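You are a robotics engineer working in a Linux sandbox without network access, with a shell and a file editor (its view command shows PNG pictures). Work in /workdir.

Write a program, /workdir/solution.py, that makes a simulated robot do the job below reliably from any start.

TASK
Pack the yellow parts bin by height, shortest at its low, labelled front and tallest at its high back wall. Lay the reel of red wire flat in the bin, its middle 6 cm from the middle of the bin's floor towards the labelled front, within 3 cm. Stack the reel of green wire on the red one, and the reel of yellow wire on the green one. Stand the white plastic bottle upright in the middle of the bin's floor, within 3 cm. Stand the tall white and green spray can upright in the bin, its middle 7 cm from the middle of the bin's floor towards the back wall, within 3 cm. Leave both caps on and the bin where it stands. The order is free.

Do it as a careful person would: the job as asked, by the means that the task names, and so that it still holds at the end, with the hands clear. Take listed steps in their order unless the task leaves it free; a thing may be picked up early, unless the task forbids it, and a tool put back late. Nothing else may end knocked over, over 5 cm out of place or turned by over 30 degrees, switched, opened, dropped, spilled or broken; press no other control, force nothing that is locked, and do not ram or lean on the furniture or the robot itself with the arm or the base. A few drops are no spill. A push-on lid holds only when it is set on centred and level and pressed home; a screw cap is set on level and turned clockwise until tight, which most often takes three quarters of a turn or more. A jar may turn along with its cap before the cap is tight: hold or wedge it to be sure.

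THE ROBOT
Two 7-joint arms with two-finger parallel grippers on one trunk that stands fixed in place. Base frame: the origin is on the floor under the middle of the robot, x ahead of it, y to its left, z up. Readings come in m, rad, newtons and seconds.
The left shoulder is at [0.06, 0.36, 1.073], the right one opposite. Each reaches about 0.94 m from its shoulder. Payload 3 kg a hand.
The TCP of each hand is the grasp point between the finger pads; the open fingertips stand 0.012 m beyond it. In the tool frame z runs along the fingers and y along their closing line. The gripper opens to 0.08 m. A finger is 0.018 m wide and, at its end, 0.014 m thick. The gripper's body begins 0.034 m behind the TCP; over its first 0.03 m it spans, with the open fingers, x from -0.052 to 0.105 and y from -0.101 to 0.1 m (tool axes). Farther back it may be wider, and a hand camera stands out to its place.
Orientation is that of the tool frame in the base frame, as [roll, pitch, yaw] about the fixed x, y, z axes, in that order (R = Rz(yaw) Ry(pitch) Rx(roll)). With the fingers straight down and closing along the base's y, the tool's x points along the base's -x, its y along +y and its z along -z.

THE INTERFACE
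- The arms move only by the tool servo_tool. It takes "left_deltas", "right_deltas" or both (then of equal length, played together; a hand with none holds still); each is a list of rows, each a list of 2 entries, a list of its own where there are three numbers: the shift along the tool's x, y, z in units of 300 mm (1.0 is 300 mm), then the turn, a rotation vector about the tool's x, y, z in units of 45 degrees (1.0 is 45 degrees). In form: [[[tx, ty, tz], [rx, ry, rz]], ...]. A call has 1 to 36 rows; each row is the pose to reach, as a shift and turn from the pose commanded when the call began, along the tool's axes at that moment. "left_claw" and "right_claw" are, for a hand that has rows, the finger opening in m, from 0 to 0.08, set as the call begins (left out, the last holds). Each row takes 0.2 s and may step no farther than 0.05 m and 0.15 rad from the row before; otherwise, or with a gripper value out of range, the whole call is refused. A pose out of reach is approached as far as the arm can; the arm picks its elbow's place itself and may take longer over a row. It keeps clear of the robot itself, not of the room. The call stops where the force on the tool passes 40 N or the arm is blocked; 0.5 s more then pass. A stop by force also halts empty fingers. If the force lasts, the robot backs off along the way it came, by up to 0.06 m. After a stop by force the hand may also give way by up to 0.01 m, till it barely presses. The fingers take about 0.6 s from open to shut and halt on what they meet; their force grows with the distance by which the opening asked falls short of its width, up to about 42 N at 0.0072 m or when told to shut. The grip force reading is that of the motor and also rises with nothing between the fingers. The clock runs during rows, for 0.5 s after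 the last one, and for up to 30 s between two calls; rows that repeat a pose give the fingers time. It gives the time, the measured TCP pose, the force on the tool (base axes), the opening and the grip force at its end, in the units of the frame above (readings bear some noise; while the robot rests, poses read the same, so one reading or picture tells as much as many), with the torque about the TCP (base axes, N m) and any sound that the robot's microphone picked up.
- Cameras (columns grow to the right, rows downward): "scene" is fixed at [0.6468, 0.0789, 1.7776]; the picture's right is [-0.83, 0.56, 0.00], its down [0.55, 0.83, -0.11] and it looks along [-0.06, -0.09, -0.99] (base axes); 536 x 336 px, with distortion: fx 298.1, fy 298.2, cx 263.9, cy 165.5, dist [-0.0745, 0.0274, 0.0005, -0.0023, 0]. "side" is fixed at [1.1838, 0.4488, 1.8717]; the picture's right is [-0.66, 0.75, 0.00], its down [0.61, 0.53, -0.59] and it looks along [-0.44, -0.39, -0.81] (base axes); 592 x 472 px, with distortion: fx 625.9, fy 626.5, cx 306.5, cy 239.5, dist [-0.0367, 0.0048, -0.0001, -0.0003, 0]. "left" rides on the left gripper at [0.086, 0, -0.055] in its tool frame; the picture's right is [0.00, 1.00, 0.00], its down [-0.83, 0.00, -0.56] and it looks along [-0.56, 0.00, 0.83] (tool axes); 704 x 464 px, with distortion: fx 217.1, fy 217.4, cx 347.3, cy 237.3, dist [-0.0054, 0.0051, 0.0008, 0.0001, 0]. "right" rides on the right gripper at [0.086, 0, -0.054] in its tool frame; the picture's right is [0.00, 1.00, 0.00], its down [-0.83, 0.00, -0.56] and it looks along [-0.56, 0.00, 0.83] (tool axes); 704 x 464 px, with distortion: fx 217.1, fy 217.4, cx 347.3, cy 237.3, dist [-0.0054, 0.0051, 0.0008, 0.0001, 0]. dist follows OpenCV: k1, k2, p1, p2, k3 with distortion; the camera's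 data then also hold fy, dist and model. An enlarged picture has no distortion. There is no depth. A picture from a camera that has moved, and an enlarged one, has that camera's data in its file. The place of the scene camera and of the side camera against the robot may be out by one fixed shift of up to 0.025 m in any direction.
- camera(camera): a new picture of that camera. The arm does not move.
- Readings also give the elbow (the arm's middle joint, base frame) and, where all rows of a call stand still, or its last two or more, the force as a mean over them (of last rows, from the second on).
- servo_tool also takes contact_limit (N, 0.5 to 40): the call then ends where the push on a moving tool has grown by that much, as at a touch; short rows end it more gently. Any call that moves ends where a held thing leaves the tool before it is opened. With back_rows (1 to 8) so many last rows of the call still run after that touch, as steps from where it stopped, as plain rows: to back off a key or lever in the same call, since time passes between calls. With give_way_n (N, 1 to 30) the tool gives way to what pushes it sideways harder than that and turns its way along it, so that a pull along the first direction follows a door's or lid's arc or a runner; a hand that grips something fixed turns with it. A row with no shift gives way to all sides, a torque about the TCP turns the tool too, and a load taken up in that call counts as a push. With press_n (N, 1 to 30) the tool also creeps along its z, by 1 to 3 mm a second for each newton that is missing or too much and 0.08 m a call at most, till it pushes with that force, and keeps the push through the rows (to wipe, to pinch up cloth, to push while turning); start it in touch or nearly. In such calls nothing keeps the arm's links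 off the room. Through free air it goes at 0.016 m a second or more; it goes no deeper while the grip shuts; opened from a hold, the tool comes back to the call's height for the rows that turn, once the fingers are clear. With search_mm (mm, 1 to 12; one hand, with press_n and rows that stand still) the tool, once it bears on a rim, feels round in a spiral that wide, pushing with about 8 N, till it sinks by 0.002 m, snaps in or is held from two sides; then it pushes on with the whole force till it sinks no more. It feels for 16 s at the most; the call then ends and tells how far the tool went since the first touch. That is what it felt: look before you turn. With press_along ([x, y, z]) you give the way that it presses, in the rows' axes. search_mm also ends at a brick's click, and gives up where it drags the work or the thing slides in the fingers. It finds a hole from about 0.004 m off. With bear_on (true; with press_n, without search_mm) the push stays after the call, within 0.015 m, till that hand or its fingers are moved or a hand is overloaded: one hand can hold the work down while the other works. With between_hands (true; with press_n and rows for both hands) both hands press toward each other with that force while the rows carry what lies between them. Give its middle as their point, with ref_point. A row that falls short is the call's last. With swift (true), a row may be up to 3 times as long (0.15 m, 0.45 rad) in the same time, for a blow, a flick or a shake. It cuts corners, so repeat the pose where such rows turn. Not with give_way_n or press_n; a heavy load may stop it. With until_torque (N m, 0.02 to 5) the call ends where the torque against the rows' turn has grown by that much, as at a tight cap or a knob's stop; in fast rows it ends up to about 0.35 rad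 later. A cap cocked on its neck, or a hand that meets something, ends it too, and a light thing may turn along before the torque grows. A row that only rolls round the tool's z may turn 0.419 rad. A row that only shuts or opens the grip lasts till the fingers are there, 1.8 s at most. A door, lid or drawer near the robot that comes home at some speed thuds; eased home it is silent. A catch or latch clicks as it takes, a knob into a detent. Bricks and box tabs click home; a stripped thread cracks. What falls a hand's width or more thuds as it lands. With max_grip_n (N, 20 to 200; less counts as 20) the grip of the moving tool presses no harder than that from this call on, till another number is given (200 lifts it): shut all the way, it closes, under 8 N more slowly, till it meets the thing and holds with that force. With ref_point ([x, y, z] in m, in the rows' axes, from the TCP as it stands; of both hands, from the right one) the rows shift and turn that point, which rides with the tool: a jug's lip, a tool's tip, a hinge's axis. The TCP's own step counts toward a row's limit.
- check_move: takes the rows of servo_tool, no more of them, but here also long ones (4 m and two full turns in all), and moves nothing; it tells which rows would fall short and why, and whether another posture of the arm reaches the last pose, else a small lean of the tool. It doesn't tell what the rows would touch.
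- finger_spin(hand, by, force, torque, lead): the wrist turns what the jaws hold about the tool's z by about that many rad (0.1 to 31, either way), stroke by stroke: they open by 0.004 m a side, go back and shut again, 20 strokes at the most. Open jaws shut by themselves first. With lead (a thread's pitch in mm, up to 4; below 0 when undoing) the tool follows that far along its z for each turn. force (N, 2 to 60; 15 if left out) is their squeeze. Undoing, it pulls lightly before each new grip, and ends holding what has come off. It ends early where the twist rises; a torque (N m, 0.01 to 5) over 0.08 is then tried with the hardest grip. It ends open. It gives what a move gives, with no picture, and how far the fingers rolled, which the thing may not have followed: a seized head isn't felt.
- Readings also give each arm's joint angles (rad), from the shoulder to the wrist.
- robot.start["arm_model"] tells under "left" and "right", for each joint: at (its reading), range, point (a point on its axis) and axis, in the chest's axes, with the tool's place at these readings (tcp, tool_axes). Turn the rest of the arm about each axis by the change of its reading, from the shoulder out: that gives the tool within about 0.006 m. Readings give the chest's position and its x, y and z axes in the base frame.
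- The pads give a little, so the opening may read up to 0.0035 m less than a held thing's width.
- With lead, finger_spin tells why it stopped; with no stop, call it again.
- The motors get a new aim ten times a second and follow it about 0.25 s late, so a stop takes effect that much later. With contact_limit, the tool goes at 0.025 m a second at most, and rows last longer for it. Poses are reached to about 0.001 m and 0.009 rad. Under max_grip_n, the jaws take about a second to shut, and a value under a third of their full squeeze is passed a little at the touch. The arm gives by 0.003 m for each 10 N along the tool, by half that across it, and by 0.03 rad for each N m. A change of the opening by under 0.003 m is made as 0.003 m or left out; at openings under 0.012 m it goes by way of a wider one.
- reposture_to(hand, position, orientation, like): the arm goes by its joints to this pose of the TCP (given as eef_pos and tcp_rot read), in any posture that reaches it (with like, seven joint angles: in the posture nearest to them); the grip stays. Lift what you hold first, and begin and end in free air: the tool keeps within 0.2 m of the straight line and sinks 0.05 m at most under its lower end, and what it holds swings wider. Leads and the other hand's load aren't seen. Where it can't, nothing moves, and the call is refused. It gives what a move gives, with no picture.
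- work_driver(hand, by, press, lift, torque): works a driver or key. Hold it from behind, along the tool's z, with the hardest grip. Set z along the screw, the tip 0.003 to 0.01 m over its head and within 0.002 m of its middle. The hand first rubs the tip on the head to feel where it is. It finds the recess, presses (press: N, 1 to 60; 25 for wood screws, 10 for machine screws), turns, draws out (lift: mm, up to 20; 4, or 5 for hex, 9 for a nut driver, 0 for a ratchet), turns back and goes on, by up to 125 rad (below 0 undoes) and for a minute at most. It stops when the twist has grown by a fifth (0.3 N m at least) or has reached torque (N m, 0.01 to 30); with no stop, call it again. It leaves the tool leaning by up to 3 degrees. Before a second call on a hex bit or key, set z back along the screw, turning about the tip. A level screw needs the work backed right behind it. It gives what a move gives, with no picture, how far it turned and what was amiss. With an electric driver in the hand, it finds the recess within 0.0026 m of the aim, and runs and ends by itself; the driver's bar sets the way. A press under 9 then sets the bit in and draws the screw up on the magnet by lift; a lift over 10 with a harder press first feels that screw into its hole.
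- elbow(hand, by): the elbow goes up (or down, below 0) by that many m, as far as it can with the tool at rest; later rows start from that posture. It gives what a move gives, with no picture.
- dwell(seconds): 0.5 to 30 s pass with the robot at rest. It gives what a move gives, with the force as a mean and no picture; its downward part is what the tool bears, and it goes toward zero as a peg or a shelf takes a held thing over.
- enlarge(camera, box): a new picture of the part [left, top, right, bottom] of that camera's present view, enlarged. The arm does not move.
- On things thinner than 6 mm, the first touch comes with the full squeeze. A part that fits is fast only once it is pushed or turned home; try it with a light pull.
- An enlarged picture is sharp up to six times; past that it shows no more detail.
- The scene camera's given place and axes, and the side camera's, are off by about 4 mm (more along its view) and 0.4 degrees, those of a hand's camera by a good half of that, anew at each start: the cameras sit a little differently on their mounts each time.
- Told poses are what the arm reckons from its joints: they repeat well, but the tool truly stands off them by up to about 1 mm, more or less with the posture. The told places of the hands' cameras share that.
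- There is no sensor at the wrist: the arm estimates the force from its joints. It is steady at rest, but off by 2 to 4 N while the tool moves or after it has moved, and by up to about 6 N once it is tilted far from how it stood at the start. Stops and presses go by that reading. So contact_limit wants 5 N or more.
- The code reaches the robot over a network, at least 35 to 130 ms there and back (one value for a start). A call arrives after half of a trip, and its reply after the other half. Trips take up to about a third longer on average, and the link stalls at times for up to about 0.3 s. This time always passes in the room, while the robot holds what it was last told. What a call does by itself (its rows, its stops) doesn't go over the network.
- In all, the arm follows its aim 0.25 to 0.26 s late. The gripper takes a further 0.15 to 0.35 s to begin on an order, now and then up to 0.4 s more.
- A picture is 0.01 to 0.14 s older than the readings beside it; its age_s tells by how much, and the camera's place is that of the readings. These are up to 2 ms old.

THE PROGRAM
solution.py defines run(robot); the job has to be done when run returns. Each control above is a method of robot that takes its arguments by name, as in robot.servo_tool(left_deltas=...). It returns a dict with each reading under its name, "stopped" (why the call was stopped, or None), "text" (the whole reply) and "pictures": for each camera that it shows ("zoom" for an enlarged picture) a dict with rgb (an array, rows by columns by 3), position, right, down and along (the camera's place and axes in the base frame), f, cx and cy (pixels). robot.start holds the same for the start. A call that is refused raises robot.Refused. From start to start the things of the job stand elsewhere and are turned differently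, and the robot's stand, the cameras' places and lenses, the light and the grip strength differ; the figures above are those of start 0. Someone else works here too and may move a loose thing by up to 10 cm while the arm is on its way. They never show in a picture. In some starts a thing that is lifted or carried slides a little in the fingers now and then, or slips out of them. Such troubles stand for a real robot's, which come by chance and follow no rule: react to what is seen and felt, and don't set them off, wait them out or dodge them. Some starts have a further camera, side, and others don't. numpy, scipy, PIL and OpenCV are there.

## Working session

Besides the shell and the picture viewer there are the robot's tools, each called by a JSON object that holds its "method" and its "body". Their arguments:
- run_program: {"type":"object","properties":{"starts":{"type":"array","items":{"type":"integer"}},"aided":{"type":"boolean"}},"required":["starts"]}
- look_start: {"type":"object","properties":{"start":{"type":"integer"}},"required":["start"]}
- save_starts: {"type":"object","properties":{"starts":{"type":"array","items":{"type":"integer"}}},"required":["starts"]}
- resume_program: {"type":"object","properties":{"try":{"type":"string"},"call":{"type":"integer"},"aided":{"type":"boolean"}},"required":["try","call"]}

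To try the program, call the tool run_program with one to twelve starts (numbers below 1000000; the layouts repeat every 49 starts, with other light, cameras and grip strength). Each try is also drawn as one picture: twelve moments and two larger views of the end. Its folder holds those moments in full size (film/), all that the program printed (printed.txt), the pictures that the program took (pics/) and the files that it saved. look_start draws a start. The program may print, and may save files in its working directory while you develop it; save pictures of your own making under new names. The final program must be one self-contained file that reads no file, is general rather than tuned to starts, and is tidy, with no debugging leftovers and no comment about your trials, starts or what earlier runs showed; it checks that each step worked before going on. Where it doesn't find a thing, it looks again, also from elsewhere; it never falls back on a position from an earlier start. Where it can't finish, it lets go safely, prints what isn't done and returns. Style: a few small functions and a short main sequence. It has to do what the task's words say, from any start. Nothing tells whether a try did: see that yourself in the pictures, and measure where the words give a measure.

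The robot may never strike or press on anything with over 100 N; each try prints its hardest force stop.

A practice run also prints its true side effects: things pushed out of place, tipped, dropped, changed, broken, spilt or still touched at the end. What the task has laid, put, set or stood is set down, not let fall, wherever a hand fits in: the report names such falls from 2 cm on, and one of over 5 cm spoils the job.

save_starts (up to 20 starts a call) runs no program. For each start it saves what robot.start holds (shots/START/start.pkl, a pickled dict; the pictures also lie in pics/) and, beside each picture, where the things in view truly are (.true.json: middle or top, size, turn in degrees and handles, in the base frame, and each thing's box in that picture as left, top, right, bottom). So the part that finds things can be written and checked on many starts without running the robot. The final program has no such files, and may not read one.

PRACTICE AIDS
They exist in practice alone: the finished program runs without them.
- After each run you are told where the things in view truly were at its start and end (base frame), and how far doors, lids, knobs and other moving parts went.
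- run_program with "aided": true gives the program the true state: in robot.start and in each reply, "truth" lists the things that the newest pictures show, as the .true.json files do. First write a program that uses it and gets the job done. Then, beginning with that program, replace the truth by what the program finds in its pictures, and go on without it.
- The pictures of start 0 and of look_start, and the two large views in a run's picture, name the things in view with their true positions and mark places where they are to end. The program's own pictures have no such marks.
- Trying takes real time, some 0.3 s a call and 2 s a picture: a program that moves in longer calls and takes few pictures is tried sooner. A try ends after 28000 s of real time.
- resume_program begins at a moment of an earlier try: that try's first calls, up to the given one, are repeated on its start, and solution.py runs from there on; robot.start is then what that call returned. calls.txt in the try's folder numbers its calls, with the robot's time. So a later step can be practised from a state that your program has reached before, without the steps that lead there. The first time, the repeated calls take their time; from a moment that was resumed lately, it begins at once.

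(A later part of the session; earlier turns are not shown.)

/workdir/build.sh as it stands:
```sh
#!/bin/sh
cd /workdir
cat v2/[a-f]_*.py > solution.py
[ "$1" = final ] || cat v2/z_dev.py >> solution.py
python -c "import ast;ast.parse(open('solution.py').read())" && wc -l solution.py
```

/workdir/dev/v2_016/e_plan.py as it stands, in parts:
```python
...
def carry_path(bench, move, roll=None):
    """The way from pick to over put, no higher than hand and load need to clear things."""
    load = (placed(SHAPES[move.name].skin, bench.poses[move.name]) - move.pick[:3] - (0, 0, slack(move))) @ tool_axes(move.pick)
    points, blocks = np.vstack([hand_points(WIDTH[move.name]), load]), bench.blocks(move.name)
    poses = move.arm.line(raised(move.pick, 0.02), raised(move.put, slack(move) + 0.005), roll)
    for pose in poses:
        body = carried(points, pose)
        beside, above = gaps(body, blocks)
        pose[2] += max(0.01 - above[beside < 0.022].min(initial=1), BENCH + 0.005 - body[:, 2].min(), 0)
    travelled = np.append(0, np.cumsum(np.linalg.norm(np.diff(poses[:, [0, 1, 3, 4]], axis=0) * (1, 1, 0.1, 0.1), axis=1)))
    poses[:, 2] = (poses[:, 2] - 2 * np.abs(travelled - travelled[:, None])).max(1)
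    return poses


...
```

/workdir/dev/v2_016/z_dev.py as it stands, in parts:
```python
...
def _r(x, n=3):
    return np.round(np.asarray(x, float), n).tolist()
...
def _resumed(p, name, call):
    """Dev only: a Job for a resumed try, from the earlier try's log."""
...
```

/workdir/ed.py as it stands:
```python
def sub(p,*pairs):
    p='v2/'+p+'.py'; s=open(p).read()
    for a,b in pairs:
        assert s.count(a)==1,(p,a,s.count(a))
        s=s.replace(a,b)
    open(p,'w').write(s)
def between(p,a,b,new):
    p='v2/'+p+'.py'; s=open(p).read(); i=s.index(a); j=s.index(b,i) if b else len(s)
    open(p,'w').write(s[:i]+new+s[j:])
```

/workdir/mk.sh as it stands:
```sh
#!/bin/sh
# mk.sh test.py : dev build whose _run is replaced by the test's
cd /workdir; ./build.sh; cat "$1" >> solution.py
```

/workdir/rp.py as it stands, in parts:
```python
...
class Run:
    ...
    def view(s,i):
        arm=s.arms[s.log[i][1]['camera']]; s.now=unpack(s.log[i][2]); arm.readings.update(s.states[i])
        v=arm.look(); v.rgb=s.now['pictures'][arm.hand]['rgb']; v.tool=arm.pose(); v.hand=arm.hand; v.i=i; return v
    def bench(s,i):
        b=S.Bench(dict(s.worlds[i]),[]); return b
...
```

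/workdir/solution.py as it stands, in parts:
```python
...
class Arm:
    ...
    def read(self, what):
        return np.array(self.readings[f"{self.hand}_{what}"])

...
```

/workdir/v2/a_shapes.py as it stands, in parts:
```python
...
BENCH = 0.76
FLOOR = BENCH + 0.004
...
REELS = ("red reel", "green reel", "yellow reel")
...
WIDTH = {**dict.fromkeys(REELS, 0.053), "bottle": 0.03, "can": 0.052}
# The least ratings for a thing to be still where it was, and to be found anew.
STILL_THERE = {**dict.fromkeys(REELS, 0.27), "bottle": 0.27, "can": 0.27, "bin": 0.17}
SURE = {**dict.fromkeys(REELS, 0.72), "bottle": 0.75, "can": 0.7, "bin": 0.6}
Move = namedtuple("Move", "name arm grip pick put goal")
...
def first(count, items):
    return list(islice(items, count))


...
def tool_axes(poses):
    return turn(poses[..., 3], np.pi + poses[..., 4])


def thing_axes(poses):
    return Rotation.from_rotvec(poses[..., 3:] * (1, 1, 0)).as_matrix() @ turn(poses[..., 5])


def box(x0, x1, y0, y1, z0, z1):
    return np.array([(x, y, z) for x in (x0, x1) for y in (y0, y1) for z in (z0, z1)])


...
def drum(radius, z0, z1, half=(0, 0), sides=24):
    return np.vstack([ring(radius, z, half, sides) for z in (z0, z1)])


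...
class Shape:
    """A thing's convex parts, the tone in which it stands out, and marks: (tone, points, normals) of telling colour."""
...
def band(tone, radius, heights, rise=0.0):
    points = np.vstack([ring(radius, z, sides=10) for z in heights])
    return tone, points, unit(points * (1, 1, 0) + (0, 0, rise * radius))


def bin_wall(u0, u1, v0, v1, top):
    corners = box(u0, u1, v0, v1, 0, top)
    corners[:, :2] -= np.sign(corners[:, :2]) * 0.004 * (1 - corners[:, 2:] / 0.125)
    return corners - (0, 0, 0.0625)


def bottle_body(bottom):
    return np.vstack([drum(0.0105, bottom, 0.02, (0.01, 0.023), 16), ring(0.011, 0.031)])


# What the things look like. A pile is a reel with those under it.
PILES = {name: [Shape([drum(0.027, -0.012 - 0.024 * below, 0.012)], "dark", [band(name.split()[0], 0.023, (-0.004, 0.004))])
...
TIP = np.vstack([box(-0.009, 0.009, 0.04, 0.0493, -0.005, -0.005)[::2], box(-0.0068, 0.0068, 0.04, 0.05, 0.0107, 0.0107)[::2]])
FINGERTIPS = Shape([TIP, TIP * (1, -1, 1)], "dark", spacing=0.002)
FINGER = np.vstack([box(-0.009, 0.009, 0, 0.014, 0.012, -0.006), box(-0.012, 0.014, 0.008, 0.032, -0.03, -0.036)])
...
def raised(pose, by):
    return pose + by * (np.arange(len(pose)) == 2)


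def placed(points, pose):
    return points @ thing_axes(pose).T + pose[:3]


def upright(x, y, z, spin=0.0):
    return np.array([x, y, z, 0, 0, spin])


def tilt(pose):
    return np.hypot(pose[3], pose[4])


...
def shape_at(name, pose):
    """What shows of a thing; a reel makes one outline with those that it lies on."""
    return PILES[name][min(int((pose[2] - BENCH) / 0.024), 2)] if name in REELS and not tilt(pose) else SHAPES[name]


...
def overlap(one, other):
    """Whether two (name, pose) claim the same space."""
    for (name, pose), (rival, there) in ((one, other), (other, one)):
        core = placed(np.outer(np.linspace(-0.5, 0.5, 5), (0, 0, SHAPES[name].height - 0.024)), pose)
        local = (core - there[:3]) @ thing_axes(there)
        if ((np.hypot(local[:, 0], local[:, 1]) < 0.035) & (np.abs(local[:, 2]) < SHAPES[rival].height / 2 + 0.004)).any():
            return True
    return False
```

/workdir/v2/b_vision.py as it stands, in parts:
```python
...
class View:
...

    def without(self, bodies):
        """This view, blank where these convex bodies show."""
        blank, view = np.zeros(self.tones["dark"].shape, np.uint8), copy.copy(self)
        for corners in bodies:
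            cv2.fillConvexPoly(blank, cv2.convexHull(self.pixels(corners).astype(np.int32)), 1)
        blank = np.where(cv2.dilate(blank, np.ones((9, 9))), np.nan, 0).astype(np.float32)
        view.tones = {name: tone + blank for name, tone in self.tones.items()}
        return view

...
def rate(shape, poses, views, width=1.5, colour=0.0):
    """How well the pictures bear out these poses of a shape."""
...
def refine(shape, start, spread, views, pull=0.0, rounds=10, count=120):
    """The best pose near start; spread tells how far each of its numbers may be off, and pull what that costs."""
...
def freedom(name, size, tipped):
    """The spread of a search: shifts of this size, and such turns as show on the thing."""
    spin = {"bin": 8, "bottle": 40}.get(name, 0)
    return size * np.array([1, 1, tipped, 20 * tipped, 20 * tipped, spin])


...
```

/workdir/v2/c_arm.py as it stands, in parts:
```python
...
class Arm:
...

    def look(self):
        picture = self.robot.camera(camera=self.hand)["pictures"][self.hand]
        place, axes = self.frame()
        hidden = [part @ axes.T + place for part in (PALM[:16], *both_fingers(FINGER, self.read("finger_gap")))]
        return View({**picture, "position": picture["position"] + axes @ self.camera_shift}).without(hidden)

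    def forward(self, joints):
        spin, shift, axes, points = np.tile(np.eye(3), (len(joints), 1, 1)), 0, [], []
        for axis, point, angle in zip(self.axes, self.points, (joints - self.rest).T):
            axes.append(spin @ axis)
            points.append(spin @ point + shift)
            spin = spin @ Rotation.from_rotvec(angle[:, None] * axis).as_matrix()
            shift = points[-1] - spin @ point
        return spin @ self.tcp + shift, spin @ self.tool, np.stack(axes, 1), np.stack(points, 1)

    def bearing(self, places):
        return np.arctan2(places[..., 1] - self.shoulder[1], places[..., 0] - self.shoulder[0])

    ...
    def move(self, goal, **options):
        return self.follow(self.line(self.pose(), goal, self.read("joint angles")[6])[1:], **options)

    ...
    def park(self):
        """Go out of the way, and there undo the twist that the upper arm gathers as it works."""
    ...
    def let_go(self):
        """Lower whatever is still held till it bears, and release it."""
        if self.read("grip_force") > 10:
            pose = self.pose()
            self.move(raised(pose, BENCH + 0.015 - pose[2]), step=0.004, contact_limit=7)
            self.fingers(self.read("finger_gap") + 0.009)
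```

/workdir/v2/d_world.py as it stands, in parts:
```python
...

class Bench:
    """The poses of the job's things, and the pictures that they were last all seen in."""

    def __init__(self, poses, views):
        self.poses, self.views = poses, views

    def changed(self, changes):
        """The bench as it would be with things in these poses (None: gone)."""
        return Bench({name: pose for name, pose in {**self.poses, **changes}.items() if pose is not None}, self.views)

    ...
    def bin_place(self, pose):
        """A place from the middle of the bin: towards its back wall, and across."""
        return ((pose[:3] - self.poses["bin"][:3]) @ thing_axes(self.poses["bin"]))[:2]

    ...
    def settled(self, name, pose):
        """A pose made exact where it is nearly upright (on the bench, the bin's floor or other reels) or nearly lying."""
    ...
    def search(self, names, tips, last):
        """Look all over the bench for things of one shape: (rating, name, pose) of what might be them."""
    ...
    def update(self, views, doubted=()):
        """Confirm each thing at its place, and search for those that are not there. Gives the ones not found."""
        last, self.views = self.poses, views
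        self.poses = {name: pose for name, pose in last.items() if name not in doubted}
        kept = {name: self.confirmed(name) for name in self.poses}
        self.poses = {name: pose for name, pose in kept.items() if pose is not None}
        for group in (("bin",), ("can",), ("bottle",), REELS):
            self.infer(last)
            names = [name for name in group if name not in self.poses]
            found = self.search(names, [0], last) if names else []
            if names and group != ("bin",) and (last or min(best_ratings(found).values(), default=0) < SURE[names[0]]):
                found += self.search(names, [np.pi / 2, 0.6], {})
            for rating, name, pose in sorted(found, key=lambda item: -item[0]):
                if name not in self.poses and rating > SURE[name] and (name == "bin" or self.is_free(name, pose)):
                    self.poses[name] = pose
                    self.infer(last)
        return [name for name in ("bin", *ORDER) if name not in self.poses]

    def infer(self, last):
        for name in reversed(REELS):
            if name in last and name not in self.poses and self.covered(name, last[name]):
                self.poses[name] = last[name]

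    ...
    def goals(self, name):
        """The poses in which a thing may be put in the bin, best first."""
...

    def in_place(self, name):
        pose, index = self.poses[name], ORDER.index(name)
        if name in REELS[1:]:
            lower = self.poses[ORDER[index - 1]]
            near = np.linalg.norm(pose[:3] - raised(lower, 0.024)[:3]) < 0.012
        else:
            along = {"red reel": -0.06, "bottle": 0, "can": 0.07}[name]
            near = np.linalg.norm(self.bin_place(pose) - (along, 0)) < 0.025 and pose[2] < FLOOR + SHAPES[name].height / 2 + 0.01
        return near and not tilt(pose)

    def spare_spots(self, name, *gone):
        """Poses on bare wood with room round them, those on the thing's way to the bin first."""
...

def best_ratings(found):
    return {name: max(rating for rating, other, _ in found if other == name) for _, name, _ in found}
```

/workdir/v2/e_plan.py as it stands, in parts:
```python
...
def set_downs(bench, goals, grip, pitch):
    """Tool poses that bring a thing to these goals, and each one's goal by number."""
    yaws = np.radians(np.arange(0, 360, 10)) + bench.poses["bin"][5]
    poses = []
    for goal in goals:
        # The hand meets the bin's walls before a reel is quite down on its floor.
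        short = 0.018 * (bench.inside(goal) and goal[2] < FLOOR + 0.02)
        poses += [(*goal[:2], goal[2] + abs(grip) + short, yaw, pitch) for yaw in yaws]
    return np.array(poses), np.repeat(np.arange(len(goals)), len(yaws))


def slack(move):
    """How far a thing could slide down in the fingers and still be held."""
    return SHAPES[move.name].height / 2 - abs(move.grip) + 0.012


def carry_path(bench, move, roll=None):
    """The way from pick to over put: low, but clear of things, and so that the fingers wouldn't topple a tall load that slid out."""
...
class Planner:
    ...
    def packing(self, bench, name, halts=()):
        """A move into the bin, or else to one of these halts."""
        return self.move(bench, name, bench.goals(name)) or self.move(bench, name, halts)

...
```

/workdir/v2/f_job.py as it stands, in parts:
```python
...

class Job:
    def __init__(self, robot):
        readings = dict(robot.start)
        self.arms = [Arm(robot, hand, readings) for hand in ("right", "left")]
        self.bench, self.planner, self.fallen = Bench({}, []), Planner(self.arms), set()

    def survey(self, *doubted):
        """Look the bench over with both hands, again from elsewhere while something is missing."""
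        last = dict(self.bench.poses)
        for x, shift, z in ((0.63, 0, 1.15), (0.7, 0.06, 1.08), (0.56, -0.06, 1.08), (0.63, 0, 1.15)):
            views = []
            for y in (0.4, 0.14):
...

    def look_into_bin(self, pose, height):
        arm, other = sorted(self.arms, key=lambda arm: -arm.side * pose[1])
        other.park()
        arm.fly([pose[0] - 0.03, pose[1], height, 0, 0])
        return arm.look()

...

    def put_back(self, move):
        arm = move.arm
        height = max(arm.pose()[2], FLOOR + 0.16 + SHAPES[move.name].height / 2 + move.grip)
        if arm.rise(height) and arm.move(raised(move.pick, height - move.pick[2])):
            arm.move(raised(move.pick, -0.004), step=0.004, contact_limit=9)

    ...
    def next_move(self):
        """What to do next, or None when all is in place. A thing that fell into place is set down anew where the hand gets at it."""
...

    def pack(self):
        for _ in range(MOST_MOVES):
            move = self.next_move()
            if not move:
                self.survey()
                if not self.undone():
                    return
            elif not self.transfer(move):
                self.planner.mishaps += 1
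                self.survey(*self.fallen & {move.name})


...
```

```bash
cd /workdir && ./build.sh final && awk '{ if (length($0) > 120) print FILENAME":"FNR": "length($0)": "$0 }' v2/[a-f]_*.py | cut -c1-175; python - <<'E'
import ast,re
src=open('/workdir/solution.py').read(); t=ast.parse(src)
fs=[n for n in ast.walk(t) if isinstance(n,ast.FunctionDef)]
print(len(fs),'functions; longest',sorted(((n.end_lineno-n.lineno+1,n.name) for n in fs),reverse=True)[:8])
print('no doc:',[n.name for n in fs if not ast.get_docstring(n) and n.end_lineno-n.lineno>=4])
names=[n.name for n in fs]+[x.id for n in t.body if isinstance(n,ast.Assign) for x in n.targets if isinstance(x,ast.Name)]
print('unused:',[n for n in names if len(re.findall(r'\b'+n+r'\b',src))<2])
E
```

```text
924 solution.py
v2/a_shapes.py:135: 124: PILES = {name: [Shape([drum(0.027, -0.012 - 0.024 * below, 0.012)], "dark", [band(name.split()[0], 0.023, (-0.004, 0.004))])
v2/a_shapes.py:140: 127: SHAPES["bottle"] = Shape([bottle_body(-0.0585), bottle_body(0.017), drum(0.0155, 0.0405, 0.0595), drum(0.0155, 0.058, 0.0595)],
v2/a_shapes.py:143: 121:                        bin_wall(0.1145, 0.1175, -0.075, 0.075, 0.125), bin_wall(-0.1175, -0.1145, -0.075, 0.075, 0.067)],
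v2/a_shapes.py:147: 123:     (-0.1175, 0.1175, 0.07, 0.075, 0.125), (-0.1175, 0.1175, -0.075, -0.07, 0.125), (0.1085, 0.1175, -0.075, 0.075, 0.125),
v2/a_shapes.py:148: 126:     (-0.1175, -0.1115, -0.075, 0.075, 0.065), (-0.118, -0.114, 0.061, 0.075, 0.125), (-0.118, -0.114, -0.075, -0.061, 0.125))]
v2/a_shapes.py:150: 125: # The hand in tool axes: the fingertips' pads, a finger, the palm, and the palm with its side box, wrist, camera and bracket.
v2/a_shapes.py:151: 127: TIP = np.vstack([box(-0.009, 0.009, 0.04, 0.0493, -0.005, -0.005)[::2], box(-0.0068, 0.0068, 0.04, 0.05, 0.0107, 0.0107)[::2]])
v2/a_shapes.py:244: 123:         if ((np.hypot(local[:, 0], local[:, 1]) < 0.035) & (np.abs(local[:, 2]) < SHAPES[rival].height / 2 + 0.004)).any():
v2/b_vision.py:10: 128:         self.lens = np.array([[picture["f"], 0, picture["cx"]], [0, picture.get("fy", picture["f"]), picture["cy"]], [0, 0, 1]])
v2/b_vision.py:15: 131:         red, green, blue = (rgb * (hand.mean() / hand / np.percentile(rgb[::4, ::4, 0], 75)).astype(np.float32)).transpose(2, 0, 1)
v2/b_vision.py:18: 134:                       "yellow": 2.3 - 3 * blue / np.minimum(red, green), "red": 3.2 - 4 * green / red, "green": 4.8 - 5 * red / green}
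v2/b_vision.py:96: 123:     spins = {"bin": np.arange(0, 6.2, np.pi / 12), "bottle": np.arange(0, 3, np.pi / (2 if tips[0] else 4))}.get(name, [0])
v2/b_vision.py:98: 124:     turns = [(0, 0, 0, -tip * np.sin(way), tip * np.cos(way), way + spin) for tip in tips for way in ways for spin in spins]
v2/c_arm.py:78: 129:         spin = np.sign(self.axes[6, 2]) * (after - (before if roll is None else roll)) + self.bearing(goal) - self.bearing(start)
v2/d_world.py:29: 122:         """A pose made exact where it is nearly upright (on the bench, the bin's floor or other reels) or nearly lying."""
v2/d_world.py:76: 125:                 pose = self.settled(kind, refine(shape_at(kind, start), start, freedom(kind, 0.008, tilt(start) > 0), views))
v2/d_world.py:78: 127:                 found += [(rate(shape_at(name, pose), pose[None], views, colour=0.5)[0] - doubt, name, pose) for name in names]
v2/d_world.py:82: 122:         """A thing's pose if the survey shows it where it was; the finer pose from earlier is kept where the two agree."""
v2/d_world.py:140: 129:             near = np.linalg.norm(self.bin_place(pose) - (along, 0)) < 0.025 and pose[2] < FLOOR + SHAPES[name].height / 2 + 0.01
v2/e_plan.py:6: 126:     """Merits of tool poses, by the room round hand and forearm and the arm's ease (-inf: won't do), and their wrist rolls."""
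v2/e_plan.py:32: 122:     yaws, pitches = np.radians(np.meshgrid(np.arange(0, 360, 10), (-48, -33, -20, -10, 0, 10, 21, 33, 48))).reshape(2, -1)
v2/e_plan.py:56: 133:     """The way from pick to over put: low, but clear of things, and so that the fingers wouldn't topple a tall load that slid out."""
v2/e_plan.py:58: 128:     load = (placed(SHAPES[move.name].skin, bench.poses[move.name]) - move.pick[:3] - (0, 0, slack(move))) @ tool_axes(move.pick)
v2/e_plan.py:65: 123:     travelled = np.append(0, np.cumsum(np.linalg.norm(np.diff(poses[:, [0, 1, 3, 4]], axis=0) * (1, 1, 0.1, 0.1), axis=1)))
v2/e_plan.py:76: 125:     """Chooses moves. Each mishap adds some chance to the choice, so that a grasp which went wrong isn't taken every time."""
v2/e_plan.py:86: 123:         take += 0.001 * min(self.mishaps, 5) * self.random.standard_normal(len(picks)) - 0.05 * max(-arm.side * pose[1], 0)
v2/e_plan.py:100: 123:                     yield merit[i, j], Move(name, arm, grip, picks[i], puts[j], upright(*goals[ranks[j]][:3], spins[i, j]))
v2/e_plan.py:126: 134:             halts = first(3, (spot for spot in bench.spare_spots(name, *others) if self.packing(cleared.changed({name: spot}), name)))
v2/e_plan.py:129: 136:                 spots = (spot for spot in bench.spare_spots(others[0]) if self.packing(cleared.changed({others[0]: spot}), name, halts))
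v2/f_job.py:46: 128:             if np.linalg.norm((pick - move.pick)[:3]) > 0.009 or not arm.move(raised(pick, height), step=0.01, contact_limit=9):
v2/f_job.py:51: 122:         """Take a held thing to its goal and lower it till it bears; False if it is lost or meets something on the way."""
v2/f_job.py:90: 133:         """What to do next, or None when all is in place. A thing that fell into place is set down anew where the hand gets at it."""
104 functions; longest [(22, 'transfer'), (20, 'options'), (19, 'solve'), (17, 'update'), (17, 'outline'), (17, 'making_way'), (16, 'survey'), (15, 'follow')]
no doc: ['run', '__init__', '__init__', '__init__', 'look', 'forward', 'servo', 'in_place', 'look_into_bin', 'put_back', 'pack']
unused: ['run']
```

```bash
cd /workdir && cp -r v2 dev/v2_021 && python - <<'E'
from ed import *
between('a_shapes','# What the things look like.','FINGERTIPS = ','''def pile(name, below):
    """A reel with so many others under it."""
    return Shape([drum(0.027, -0.012 - 0.024 * below, 0.012)], "dark", [band(name.split()[0], 0.023, (-0.004, 0.004))])


# What the things look like.
PILES = {name: [pile(name, below) for below in range(3)] for name in REELS}
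SHAPES = {name: PILES[name][0] for name in REELS}
SHAPES["can"] = Shape(
    [drum(0.0262, -0.0915, 0.0915), drum(0.0262, 0.09, 0.0915)],
    "white", [band("green", 0.026, (-0.075, -0.065)), band("bright", 0.018, (0.09,), 0.7)])
SHAPES["bottle"] = Shape(
    [bottle_body(-0.0585), bottle_body(0.017), drum(0.0155, 0.0405, 0.0595), drum(0.0155, 0.058, 0.0595)],
    "white", [band("bright", 0.009, (0.058,), 0.7), band("bright", 0.018, (0.02,), 0.7)])
SHAPES["bin"] = Shape(
    [bin_wall(-0.1175, 0.1175, 0.072, 0.075, 0.125), bin_wall(-0.1175, 0.1175, -0.075, -0.072, 0.125),
     bin_wall(0.1145, 0.1175, -0.075, 0.075, 0.125), bin_wall(-0.1175, -0.1145, -0.075, 0.075, 0.067)],
    "yellow", [("yellow", box(0.111, 0.112, -0.03, 0.03, 0.035, 0.045), (-1, 0, 0))], 0.02)
# The bin as an obstacle: sides, back, front and the front's two posts.
BIN_WALLS = [box(*sides, 0, top) - (0, 0, 0.0625) for *sides, top in (
    (-0.1175, 0.1175, 0.07, 0.075, 0.125), (-0.1175, 0.1175, -0.075, -0.07, 0.125),
    (0.1085, 0.1175, -0.075, 0.075, 0.125), (-0.1175, -0.1115, -0.075, 0.075, 0.065),
    (-0.118, -0.114, 0.061, 0.075, 0.125), (-0.118, -0.114, -0.075, -0.061, 0.125))]

# The hand in tool axes: fingertips, finger, palm, and the palm with its side box, wrist, camera and camera bracket.
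TIP = np.vstack([box(-0.009, 0.009, 0.04, 0.0493, -0.005, -0.005), box(-0.0068, 0.0068, 0.04, 0.05, 0.0107, 0.0107)])[::2]
''')
sub('a_shapes',
("TIP = np.vstack([box(-0.009, 0.009, 0.04, 0.0493, -0.005, -0.005), box(-0.0068, 0.0068, 0.04, 0.05, 0.0107, 0.0107)])[::2]",
 "TIP = np.vstack([box(-0.009, 0.009, 0.04, 0.0493, -0.005, -0.005),\n                 box(-0.0068, 0.0068, 0.04, 0.05, 0.0107, 0.0107)])[::2]"),
('''        local = (core - there[:3]) @ thing_axes(there)
        if ((np.hypot(local[:, 0], local[:, 1]) < 0.035) & (np.abs(local[:, 2]) < SHAPES[rival].height / 2 + 0.004)).any():
''','''        x, y, z = ((core - there[:3]) @ thing_axes(there)).T
        if ((np.hypot(x, y) < 0.035) & (np.abs(z) < SHAPES[rival].height / 2 + 0.004)).any():
'''))
between('b_vision','        self.lens = np.array','    def without','''        fx, fy = picture["f"], picture.get("fy", picture["f"])
        self.lens = np.array([[fx, 0, picture["cx"]], [0, fy, picture["cy"]], [0, 0, 1]])
        self.matrix = self.lens @ np.array([picture[axis] for axis in ("right", "down", "along")])
        rgb = cv2.undistort(picture["rgb"], self.lens, np.array(picture.get("dist", np.zeros(5)), float))
        rgb = cv2.GaussianBlur(rgb.astype(np.float32), (0, 0), 0.7) + 15
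        # The grey palm along the picture's lower edge gives the white balance.
        palm = np.median(rgb[-30:-5, 250:450], (0, 1))
        gains = palm.mean() / palm / np.percentile(rgb[::4, ::4, 0], 75)
        red, green, blue = (rgb * gains.astype(np.float32)).transpose(2, 0, 1)
        self.tones = {"dark": -1.5 * (red + green), "white": 7 * blue / red + 0.7 * blue,
                      "bright": np.minimum(8 * blue / red - 6.4, 3 * blue - 1.8),
                      "yellow": 2.3 - 3 * blue / np.minimum(red, green),
                      "red": 3.2 - 4 * green / red, "green": 4.8 - 5 * red / green}

''')
sub('b_vision',
('''    spins = {"bin": np.arange(0, 6.2, np.pi / 12), "bottle": np.arange(0, 3, np.pi / (2 if tips[0] else 4))}.get(name, [0])
''','''    spins = {"bin": np.arange(0, 6.2, np.pi / 12), "bottle": np.arange(0, 3, np.pi / (2 if tips[0] else 4))}
'''),
('''way + spin) for tip in tips for way in ways for spin in spins]''','''way + spin)
             for tip in tips for way in ways for spin in spins.get(name, [0])]'''))
sub('c_arm',
('''        spin = np.sign(self.axes[6, 2]) * (after - (before if roll is None else roll)) + self.bearing(goal) - self.bearing(start)
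''','''        spin = np.sign(self.axes[6, 2]) * (after - (before if roll is None else roll))
        spin += self.bearing(goal) - self.bearing(start)
'''),
('''    def look(self):
''','''    def look(self):
        """A new view from this hand's camera, blank where the hand itself shows."""
'''),
('''    def forward(self, joints):
''','''    def forward(self, joints):
        """For sets of joint angles: the tool's place and axes, and each joint's axis and place."""
'''))
sub('d_world',
('''A pose made exact where it is nearly upright (on the bench, the bin's floor or other reels) or nearly lying.''','''A pose made exact where it is nearly upright (on the bench, in the bin or on reels) or nearly lying.'''),
('''                pose = self.settled(kind, refine(shape_at(kind, start), start, freedom(kind, 0.008, tilt(start) > 0), views))
                doubt = 0.05 * (tilt(pose) > 0)
                found += [(rate(shape_at(name, pose), pose[None], views, colour=0.5)[0] - doubt, name, pose) for name in names]
''','''                spread = freedom(kind, 0.008, tilt(start) > 0)
                pose = self.settled(kind, refine(shape_at(kind, start), start, spread, views))
                for name in names:
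                    rating = rate(shape_at(name, pose), pose[None], views, colour=0.5)[0]
                    found.append((rating - 0.05 * (tilt(pose) > 0), name, pose))
'''),
('''the finer pose from earlier is kept where the two agree.''','''the finer, earlier pose is kept if the two agree.'''),
('''    def infer(self, last):
''','''    def infer(self, last):
        """Keep the reels that are hidden under another."""
'''),
('''    def in_place(self, name):
''','''    def in_place(self, name):
        """Whether a thing is where the task wants it."""
'''),
('''            near = np.linalg.norm(self.bin_place(pose) - (along, 0)) < 0.025 and pose[2] < FLOOR + SHAPES[name].height / 2 + 0.01
''','''            on_floor = pose[2] < FLOOR + SHAPES[name].height / 2 + 0.01
            near = on_floor and np.linalg.norm(self.bin_place(pose) - (along, 0)) < 0.025
'''),
('''            found = self.search(names, [0], last) if names else []
            if names and group != ("bin",) and (last or min(best_ratings(found).values(), default=0) < SURE[names[0]]):
''','''            found = self.search(names, [0], last) if names else []
            if names and group != ("bin",) and (last or not all_sure(names, found)):
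'''),
('''

def best_ratings(found):
    return {name: max(rating for rating, other, _ in found if other == name) for _, name, _ in found}
''',''),
('''class Bench:
''','''def all_sure(names, found):
    return set(names) <= {name for rating, name, _ in found if rating > SURE[name]}


class Bench:
'''))
sub('e_plan',
('''"""Merits of tool poses, by the room round hand and forearm and the arm's ease (-inf: won't do), and their wrist rolls."""''',
 '''"""Tool poses' merits, by the room round hand and forearm and the arm's ease (-inf: won't do), and wrist rolls."""'''),
('''    yaws, pitches = np.radians(np.meshgrid(np.arange(0, 360, 10), (-48, -33, -20, -10, 0, 10, 21, 33, 48))).reshape(2, -1)
''','''    yaws, pitches = np.reshape(np.meshgrid(YAWS, PITCHES), (2, -1))
'''),
("np.radians(np.arange(0, 360, 10)) + bench", "YAWS + bench"),
('''    """The way from pick to over put: low, but clear of things, and so that the fingers wouldn't topple a tall load that slid out."""
    ground = BENCH + (0.005 if move.name in REELS else 0.025)
    load = (placed(SHAPES[move.name].skin, bench.poses[move.name]) - move.pick[:3] - (0, 0, slack(move))) @ tool_axes(move.pick)
''','''    """The way from pick to over put, no higher than hand and load need to clear things."""
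    # A tall load that slid out has to land well under the fingers, or they would push it over.
    ground = BENCH + (0.005 if move.name in REELS else 0.025)
    sagged = raised(bench.poses[move.name], -slack(move))
    load = (placed(SHAPES[move.name].skin, sagged) - move.pick[:3]) @ tool_axes(move.pick)
'''),
('''    travelled = np.append(0, np.cumsum(np.linalg.norm(np.diff(poses[:, [0, 1, 3, 4]], axis=0) * (1, 1, 0.1, 0.1), axis=1)))
''','''    strides = np.linalg.norm(np.diff(poses, axis=0) * (1, 1, 0, 0.1, 0.1), axis=1)
    travelled = np.append(0, np.cumsum(strides))
'''),
('''Each mishap adds some chance to the choice, so that a grasp which went wrong isn't taken every time.''','''Each mishap adds some chance to the choice, so that a bad grasp isn't taken every time.'''),
('''        take += 0.001 * min(self.mishaps, 5) * self.random.standard_normal(len(picks)) - 0.05 * max(-arm.side * pose[1], 0)
''','''        take += 0.001 * min(self.mishaps, 5) * self.random.standard_normal(len(picks))
        take -= 0.05 * max(-arm.side * pose[1], 0)
'''),
('''                    yield merit[i, j], Move(name, arm, grip, picks[i], puts[j], upright(*goals[ranks[j]][:3], spins[i, j]))
''','''                    goal = upright(*goals[ranks[j]][:3], spins[i, j])
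                    yield merit[i, j], Move(name, arm, grip, picks[i], puts[j], goal)
'''),
('''            halts = first(3, (spot for spot in bench.spare_spots(name, *others) if self.packing(cleared.changed({name: spot}), name)))
''','''            spots = bench.spare_spots(name, *others)
            halts = first(3, (spot for spot in spots if self.packing(cleared.changed({name: spot}), name)))
'''),
('''                spots = (spot for spot in bench.spare_spots(others[0]) if self.packing(cleared.changed({others[0]: spot}), name, halts))
''','''                spots = (spot for spot in bench.spare_spots(others[0])
                         if self.packing(cleared.changed({others[0]: spot}), name, halts))
'''))
sub('a_shapes',('''# The least ratings''','''# The hand's turns and slants that a grasp is chosen from.
YAWS, PITCHES = np.radians(np.arange(0, 360, 10)), np.radians((-48, -33, -20, -10, 0, 10, 21, 33, 48))
# The least ratings'''))
sub('f_job',
('''            if np.linalg.norm((pick - move.pick)[:3]) > 0.009 or not arm.move(raised(pick, height), step=0.01, contact_limit=9):
''','''            shifted = np.linalg.norm((pick - move.pick)[:3]) > 0.009
            if shifted or not arm.move(raised(pick, height), step=0.01, contact_limit=9):
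'''),
("False if it is lost or meets something on the way.", "False if it is lost or meets something."),
('''"""What to do next, or None when all is in place. A thing that fell into place is set down anew where the hand gets at it."""''',
 '''"""What to do next, or None when all is in place. What fell into place is set down anew if it can be gripped."""'''),
('''class Job:
''','''class Job:
    """Looks, plans and moves one thing at a time, and looks again wherever a step didn't work."""

'''),
('''    def look_into_bin(self, pose, height):
''','''    def look_into_bin(self, pose, height):
        """A view from straight over the bin, whose walls hide its floor from the sides."""
'''),
('''    def put_back(self, move):
''','''    def put_back(self, move):
        """Return a held thing to where it was taken from."""
'''),
('''    def pack(self):
''','''    def pack(self):
        """Move things until a survey shows them all in place."""
'''))
E
./build.sh final; awk '{ if (length($0) > 120) print FILENAME":"FNR": "length($0) }' v2/[a-f]_*.py; cat t17.py | head -20
python - <<'E'
# same results before and after the tidying?
import glob,types,numpy as np,rp,time
old=types.ModuleType('O'); exec(''.join(open(p).read() for p in sorted(glob.glob('dev/v2_021/[a-f]_*.py'))),old.__dict__)
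new=rp.S; out=[]
for M in (old,new):
    rp.S=M; R=rp.Run('021_start108'); j=R.job; j.bench.update([R.view(i) for i in R.looks[:4]]); res=[np.concatenate(list(j.bench.poses.values()))]
    for k in range(5):
        m=j.next_move(); res+= [m.pick,m.put,M.carry_path(j.bench,m).ravel()]; j.bench.poses[m.name]=m.goal
    out.append(np.concatenate(res))
print(out[0].shape,out[1].shape,np.abs(out[0]-out[1]).max())
E
```

```text
961 solution.py
# first survey + whole plan offline, from logged pictures
from rp import *
exec(open('v2/z_dev.py').read().split('class _Proxy')[0].replace('wrap(','S.wrap(').replace('tilt(p)','S.tilt(p)'))
for name in sys.argv[1:]:
    R=Run(name); j=R.job; b=j.bench; t=time.time(); miss=b.update([R.view(i) for i in R.looks[:4]])
    _W.clear(); _W.update({n:np.array([*p[:3],0,np.degrees(p[5])]) for n,p in R.worlds[R.looks[3]].items()})
    print(name,miss,_errs(b),round(time.time()-t),flush=True); o=''
    for k in range(10):
        t=time.time()
        try: m=j.next_move()
        except S.Stuck as e: o+=str(e); break
        if not m: break
        o+=f' {m.name[:3]} {m.arm.hand[0]} g{m.grip*1000:.0f} p{np.degrees(m.pick[4]):.0f}'+('' if b.inside(m.goal) else f' to {m.goal[:2].round(2)} {time.time()-t:.0f}s')+' |'; b.poses[m.name]=m.goal
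    print('    ',o,flush=True)
(836,) (836,) 2.220446049250313e-16
```

```bash
cd /workdir && cat > dev/r3.py <<'E'
def _run(p):
    job = _resumed(p, '016_start103', 67)
    for arm in job.arms:
        print(arm.hand, arm.read('grip_force'), _r(arm.pose()))
        arm.let_go()
        print(arm.read('finger_gap'), _r(arm.pose()))
        arm.park()
E
./mk.sh dev/r3.py
```

```text
1040 solution.py
```

{"method": "resume_program", "body": {"try": "016_start103", "call": 67}}

```text
start 103: the program ran to its end; ended at 209 s after 7 calls; force stops 0; side effects: none; picture: runs/022_start103/film.png
truly, at the start (base frame, m): red wire reel middle [0.616, -0.235, 0.772], turned 95.0 degrees; parts bin top [0.66, 0.1, 0.764], turned -90.0 degrees; green wire reel middle [0.64, -0.125, 0.772], turned 67.0 degrees; yellow wire reel middle [0.604, 0.325, 0.772], turned 37.0 degrees; alcohol bottle middle [0.736, -0.032, 0.818], turned -102.0 degrees; activator can middle [0.693, -0.259, 0.837], turned -170.0 degrees; can cap middle [0.693, -0.259, 0.92], turned -170.0 degrees; lid middle [0.736, -0.032, 0.87], turned -102.0 degrees; parts bin middle [0.66, 0.1, 0.822], turned -90.0 degrees; radio aerial middle [0.823, 0.223, 0.859], turned to 0.6 degrees (shut -45.0, open 3.0); fresh paper towel middle [0.85, -0.27, 0.76], its own corners [[0.802, -0.205, 0.76], [0.789, -0.324, 0.76], [0.898, -0.335, 0.76], [0.911, -0.216, 0.76]], 100% lying open; motor lead middle [0.847, 0.286, 0.863], turned to -0.0 degrees (shut 0.0, open 60.0); printed bumper middle [0.861, -0.116, 0.778], turned -10.0 degrees; battery socket middle [0.871, 0.257, 0.869], turned to 0.0 degrees (shut -25.0, open 0.0)
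truly, at the end (base frame, m): red wire reel middle [0.608, 0.086, 0.776], turned 60.0 degrees; green wire reel middle [0.612, 0.085, 0.8], turned 8.0 degrees; yellow wire reel middle [0.609, 0.082, 0.824], turned 7.0 degrees; alcohol bottle middle [0.671, 0.096, 0.822], turned -82.0 degrees; activator can middle [0.732, 0.098, 0.841], turned -150.0 degrees
truly, parts that move: radio aerial turns from -45 (shut) to 3 (open) degrees: 0.6 at the start, 0.6 to 0.6 on the way, 0.6 at the end; motor lead turns from 0 (shut) to 60 (open) degrees: -0 at the start, -0 to -0 on the way, -0 at the end; battery socket turns from -25 (shut) to 0 (open) degrees: 0 at the start, 0 to 0 on the way, 0 at the end; sprung clamp jaw slides from -2 (shut) to 10 (open) mm: -0.2 at the start, -0.2 to -0.2 on the way, -0.2 at the end; solder reel turns from 0 (shut) to 360 (open) degrees: 0 at the start, 0 to 0 on the way, 0 at the end; video lead turns from -50 (shut) to 50 (open) degrees: 0 at the start, 0 to 0 on the way, 0 at the end; video loom turns from -25 (shut) to 25 (open) degrees: -0 at the start, -0 to -0 on the way, -0 at the end; driver trigger slides from 0 (shut) to 6 (open) mm: -0 at the start, -0 to -0 on the way, -0 at the end
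right 37.2 [0.733, 0.097, 1.09, 0.18, -0.347]
0.0612 [0.732, 0.098, 0.931, 0.18, -0.354]
left 0.0 [0.42, 0.449, 1.121, 0.0, -0.002]
0.0623 [0.42, 0.449, 1.121, 0.0, -0.002]
```

```bash
cd /workdir && ./build.sh
```

```text
1040 solution.py
```

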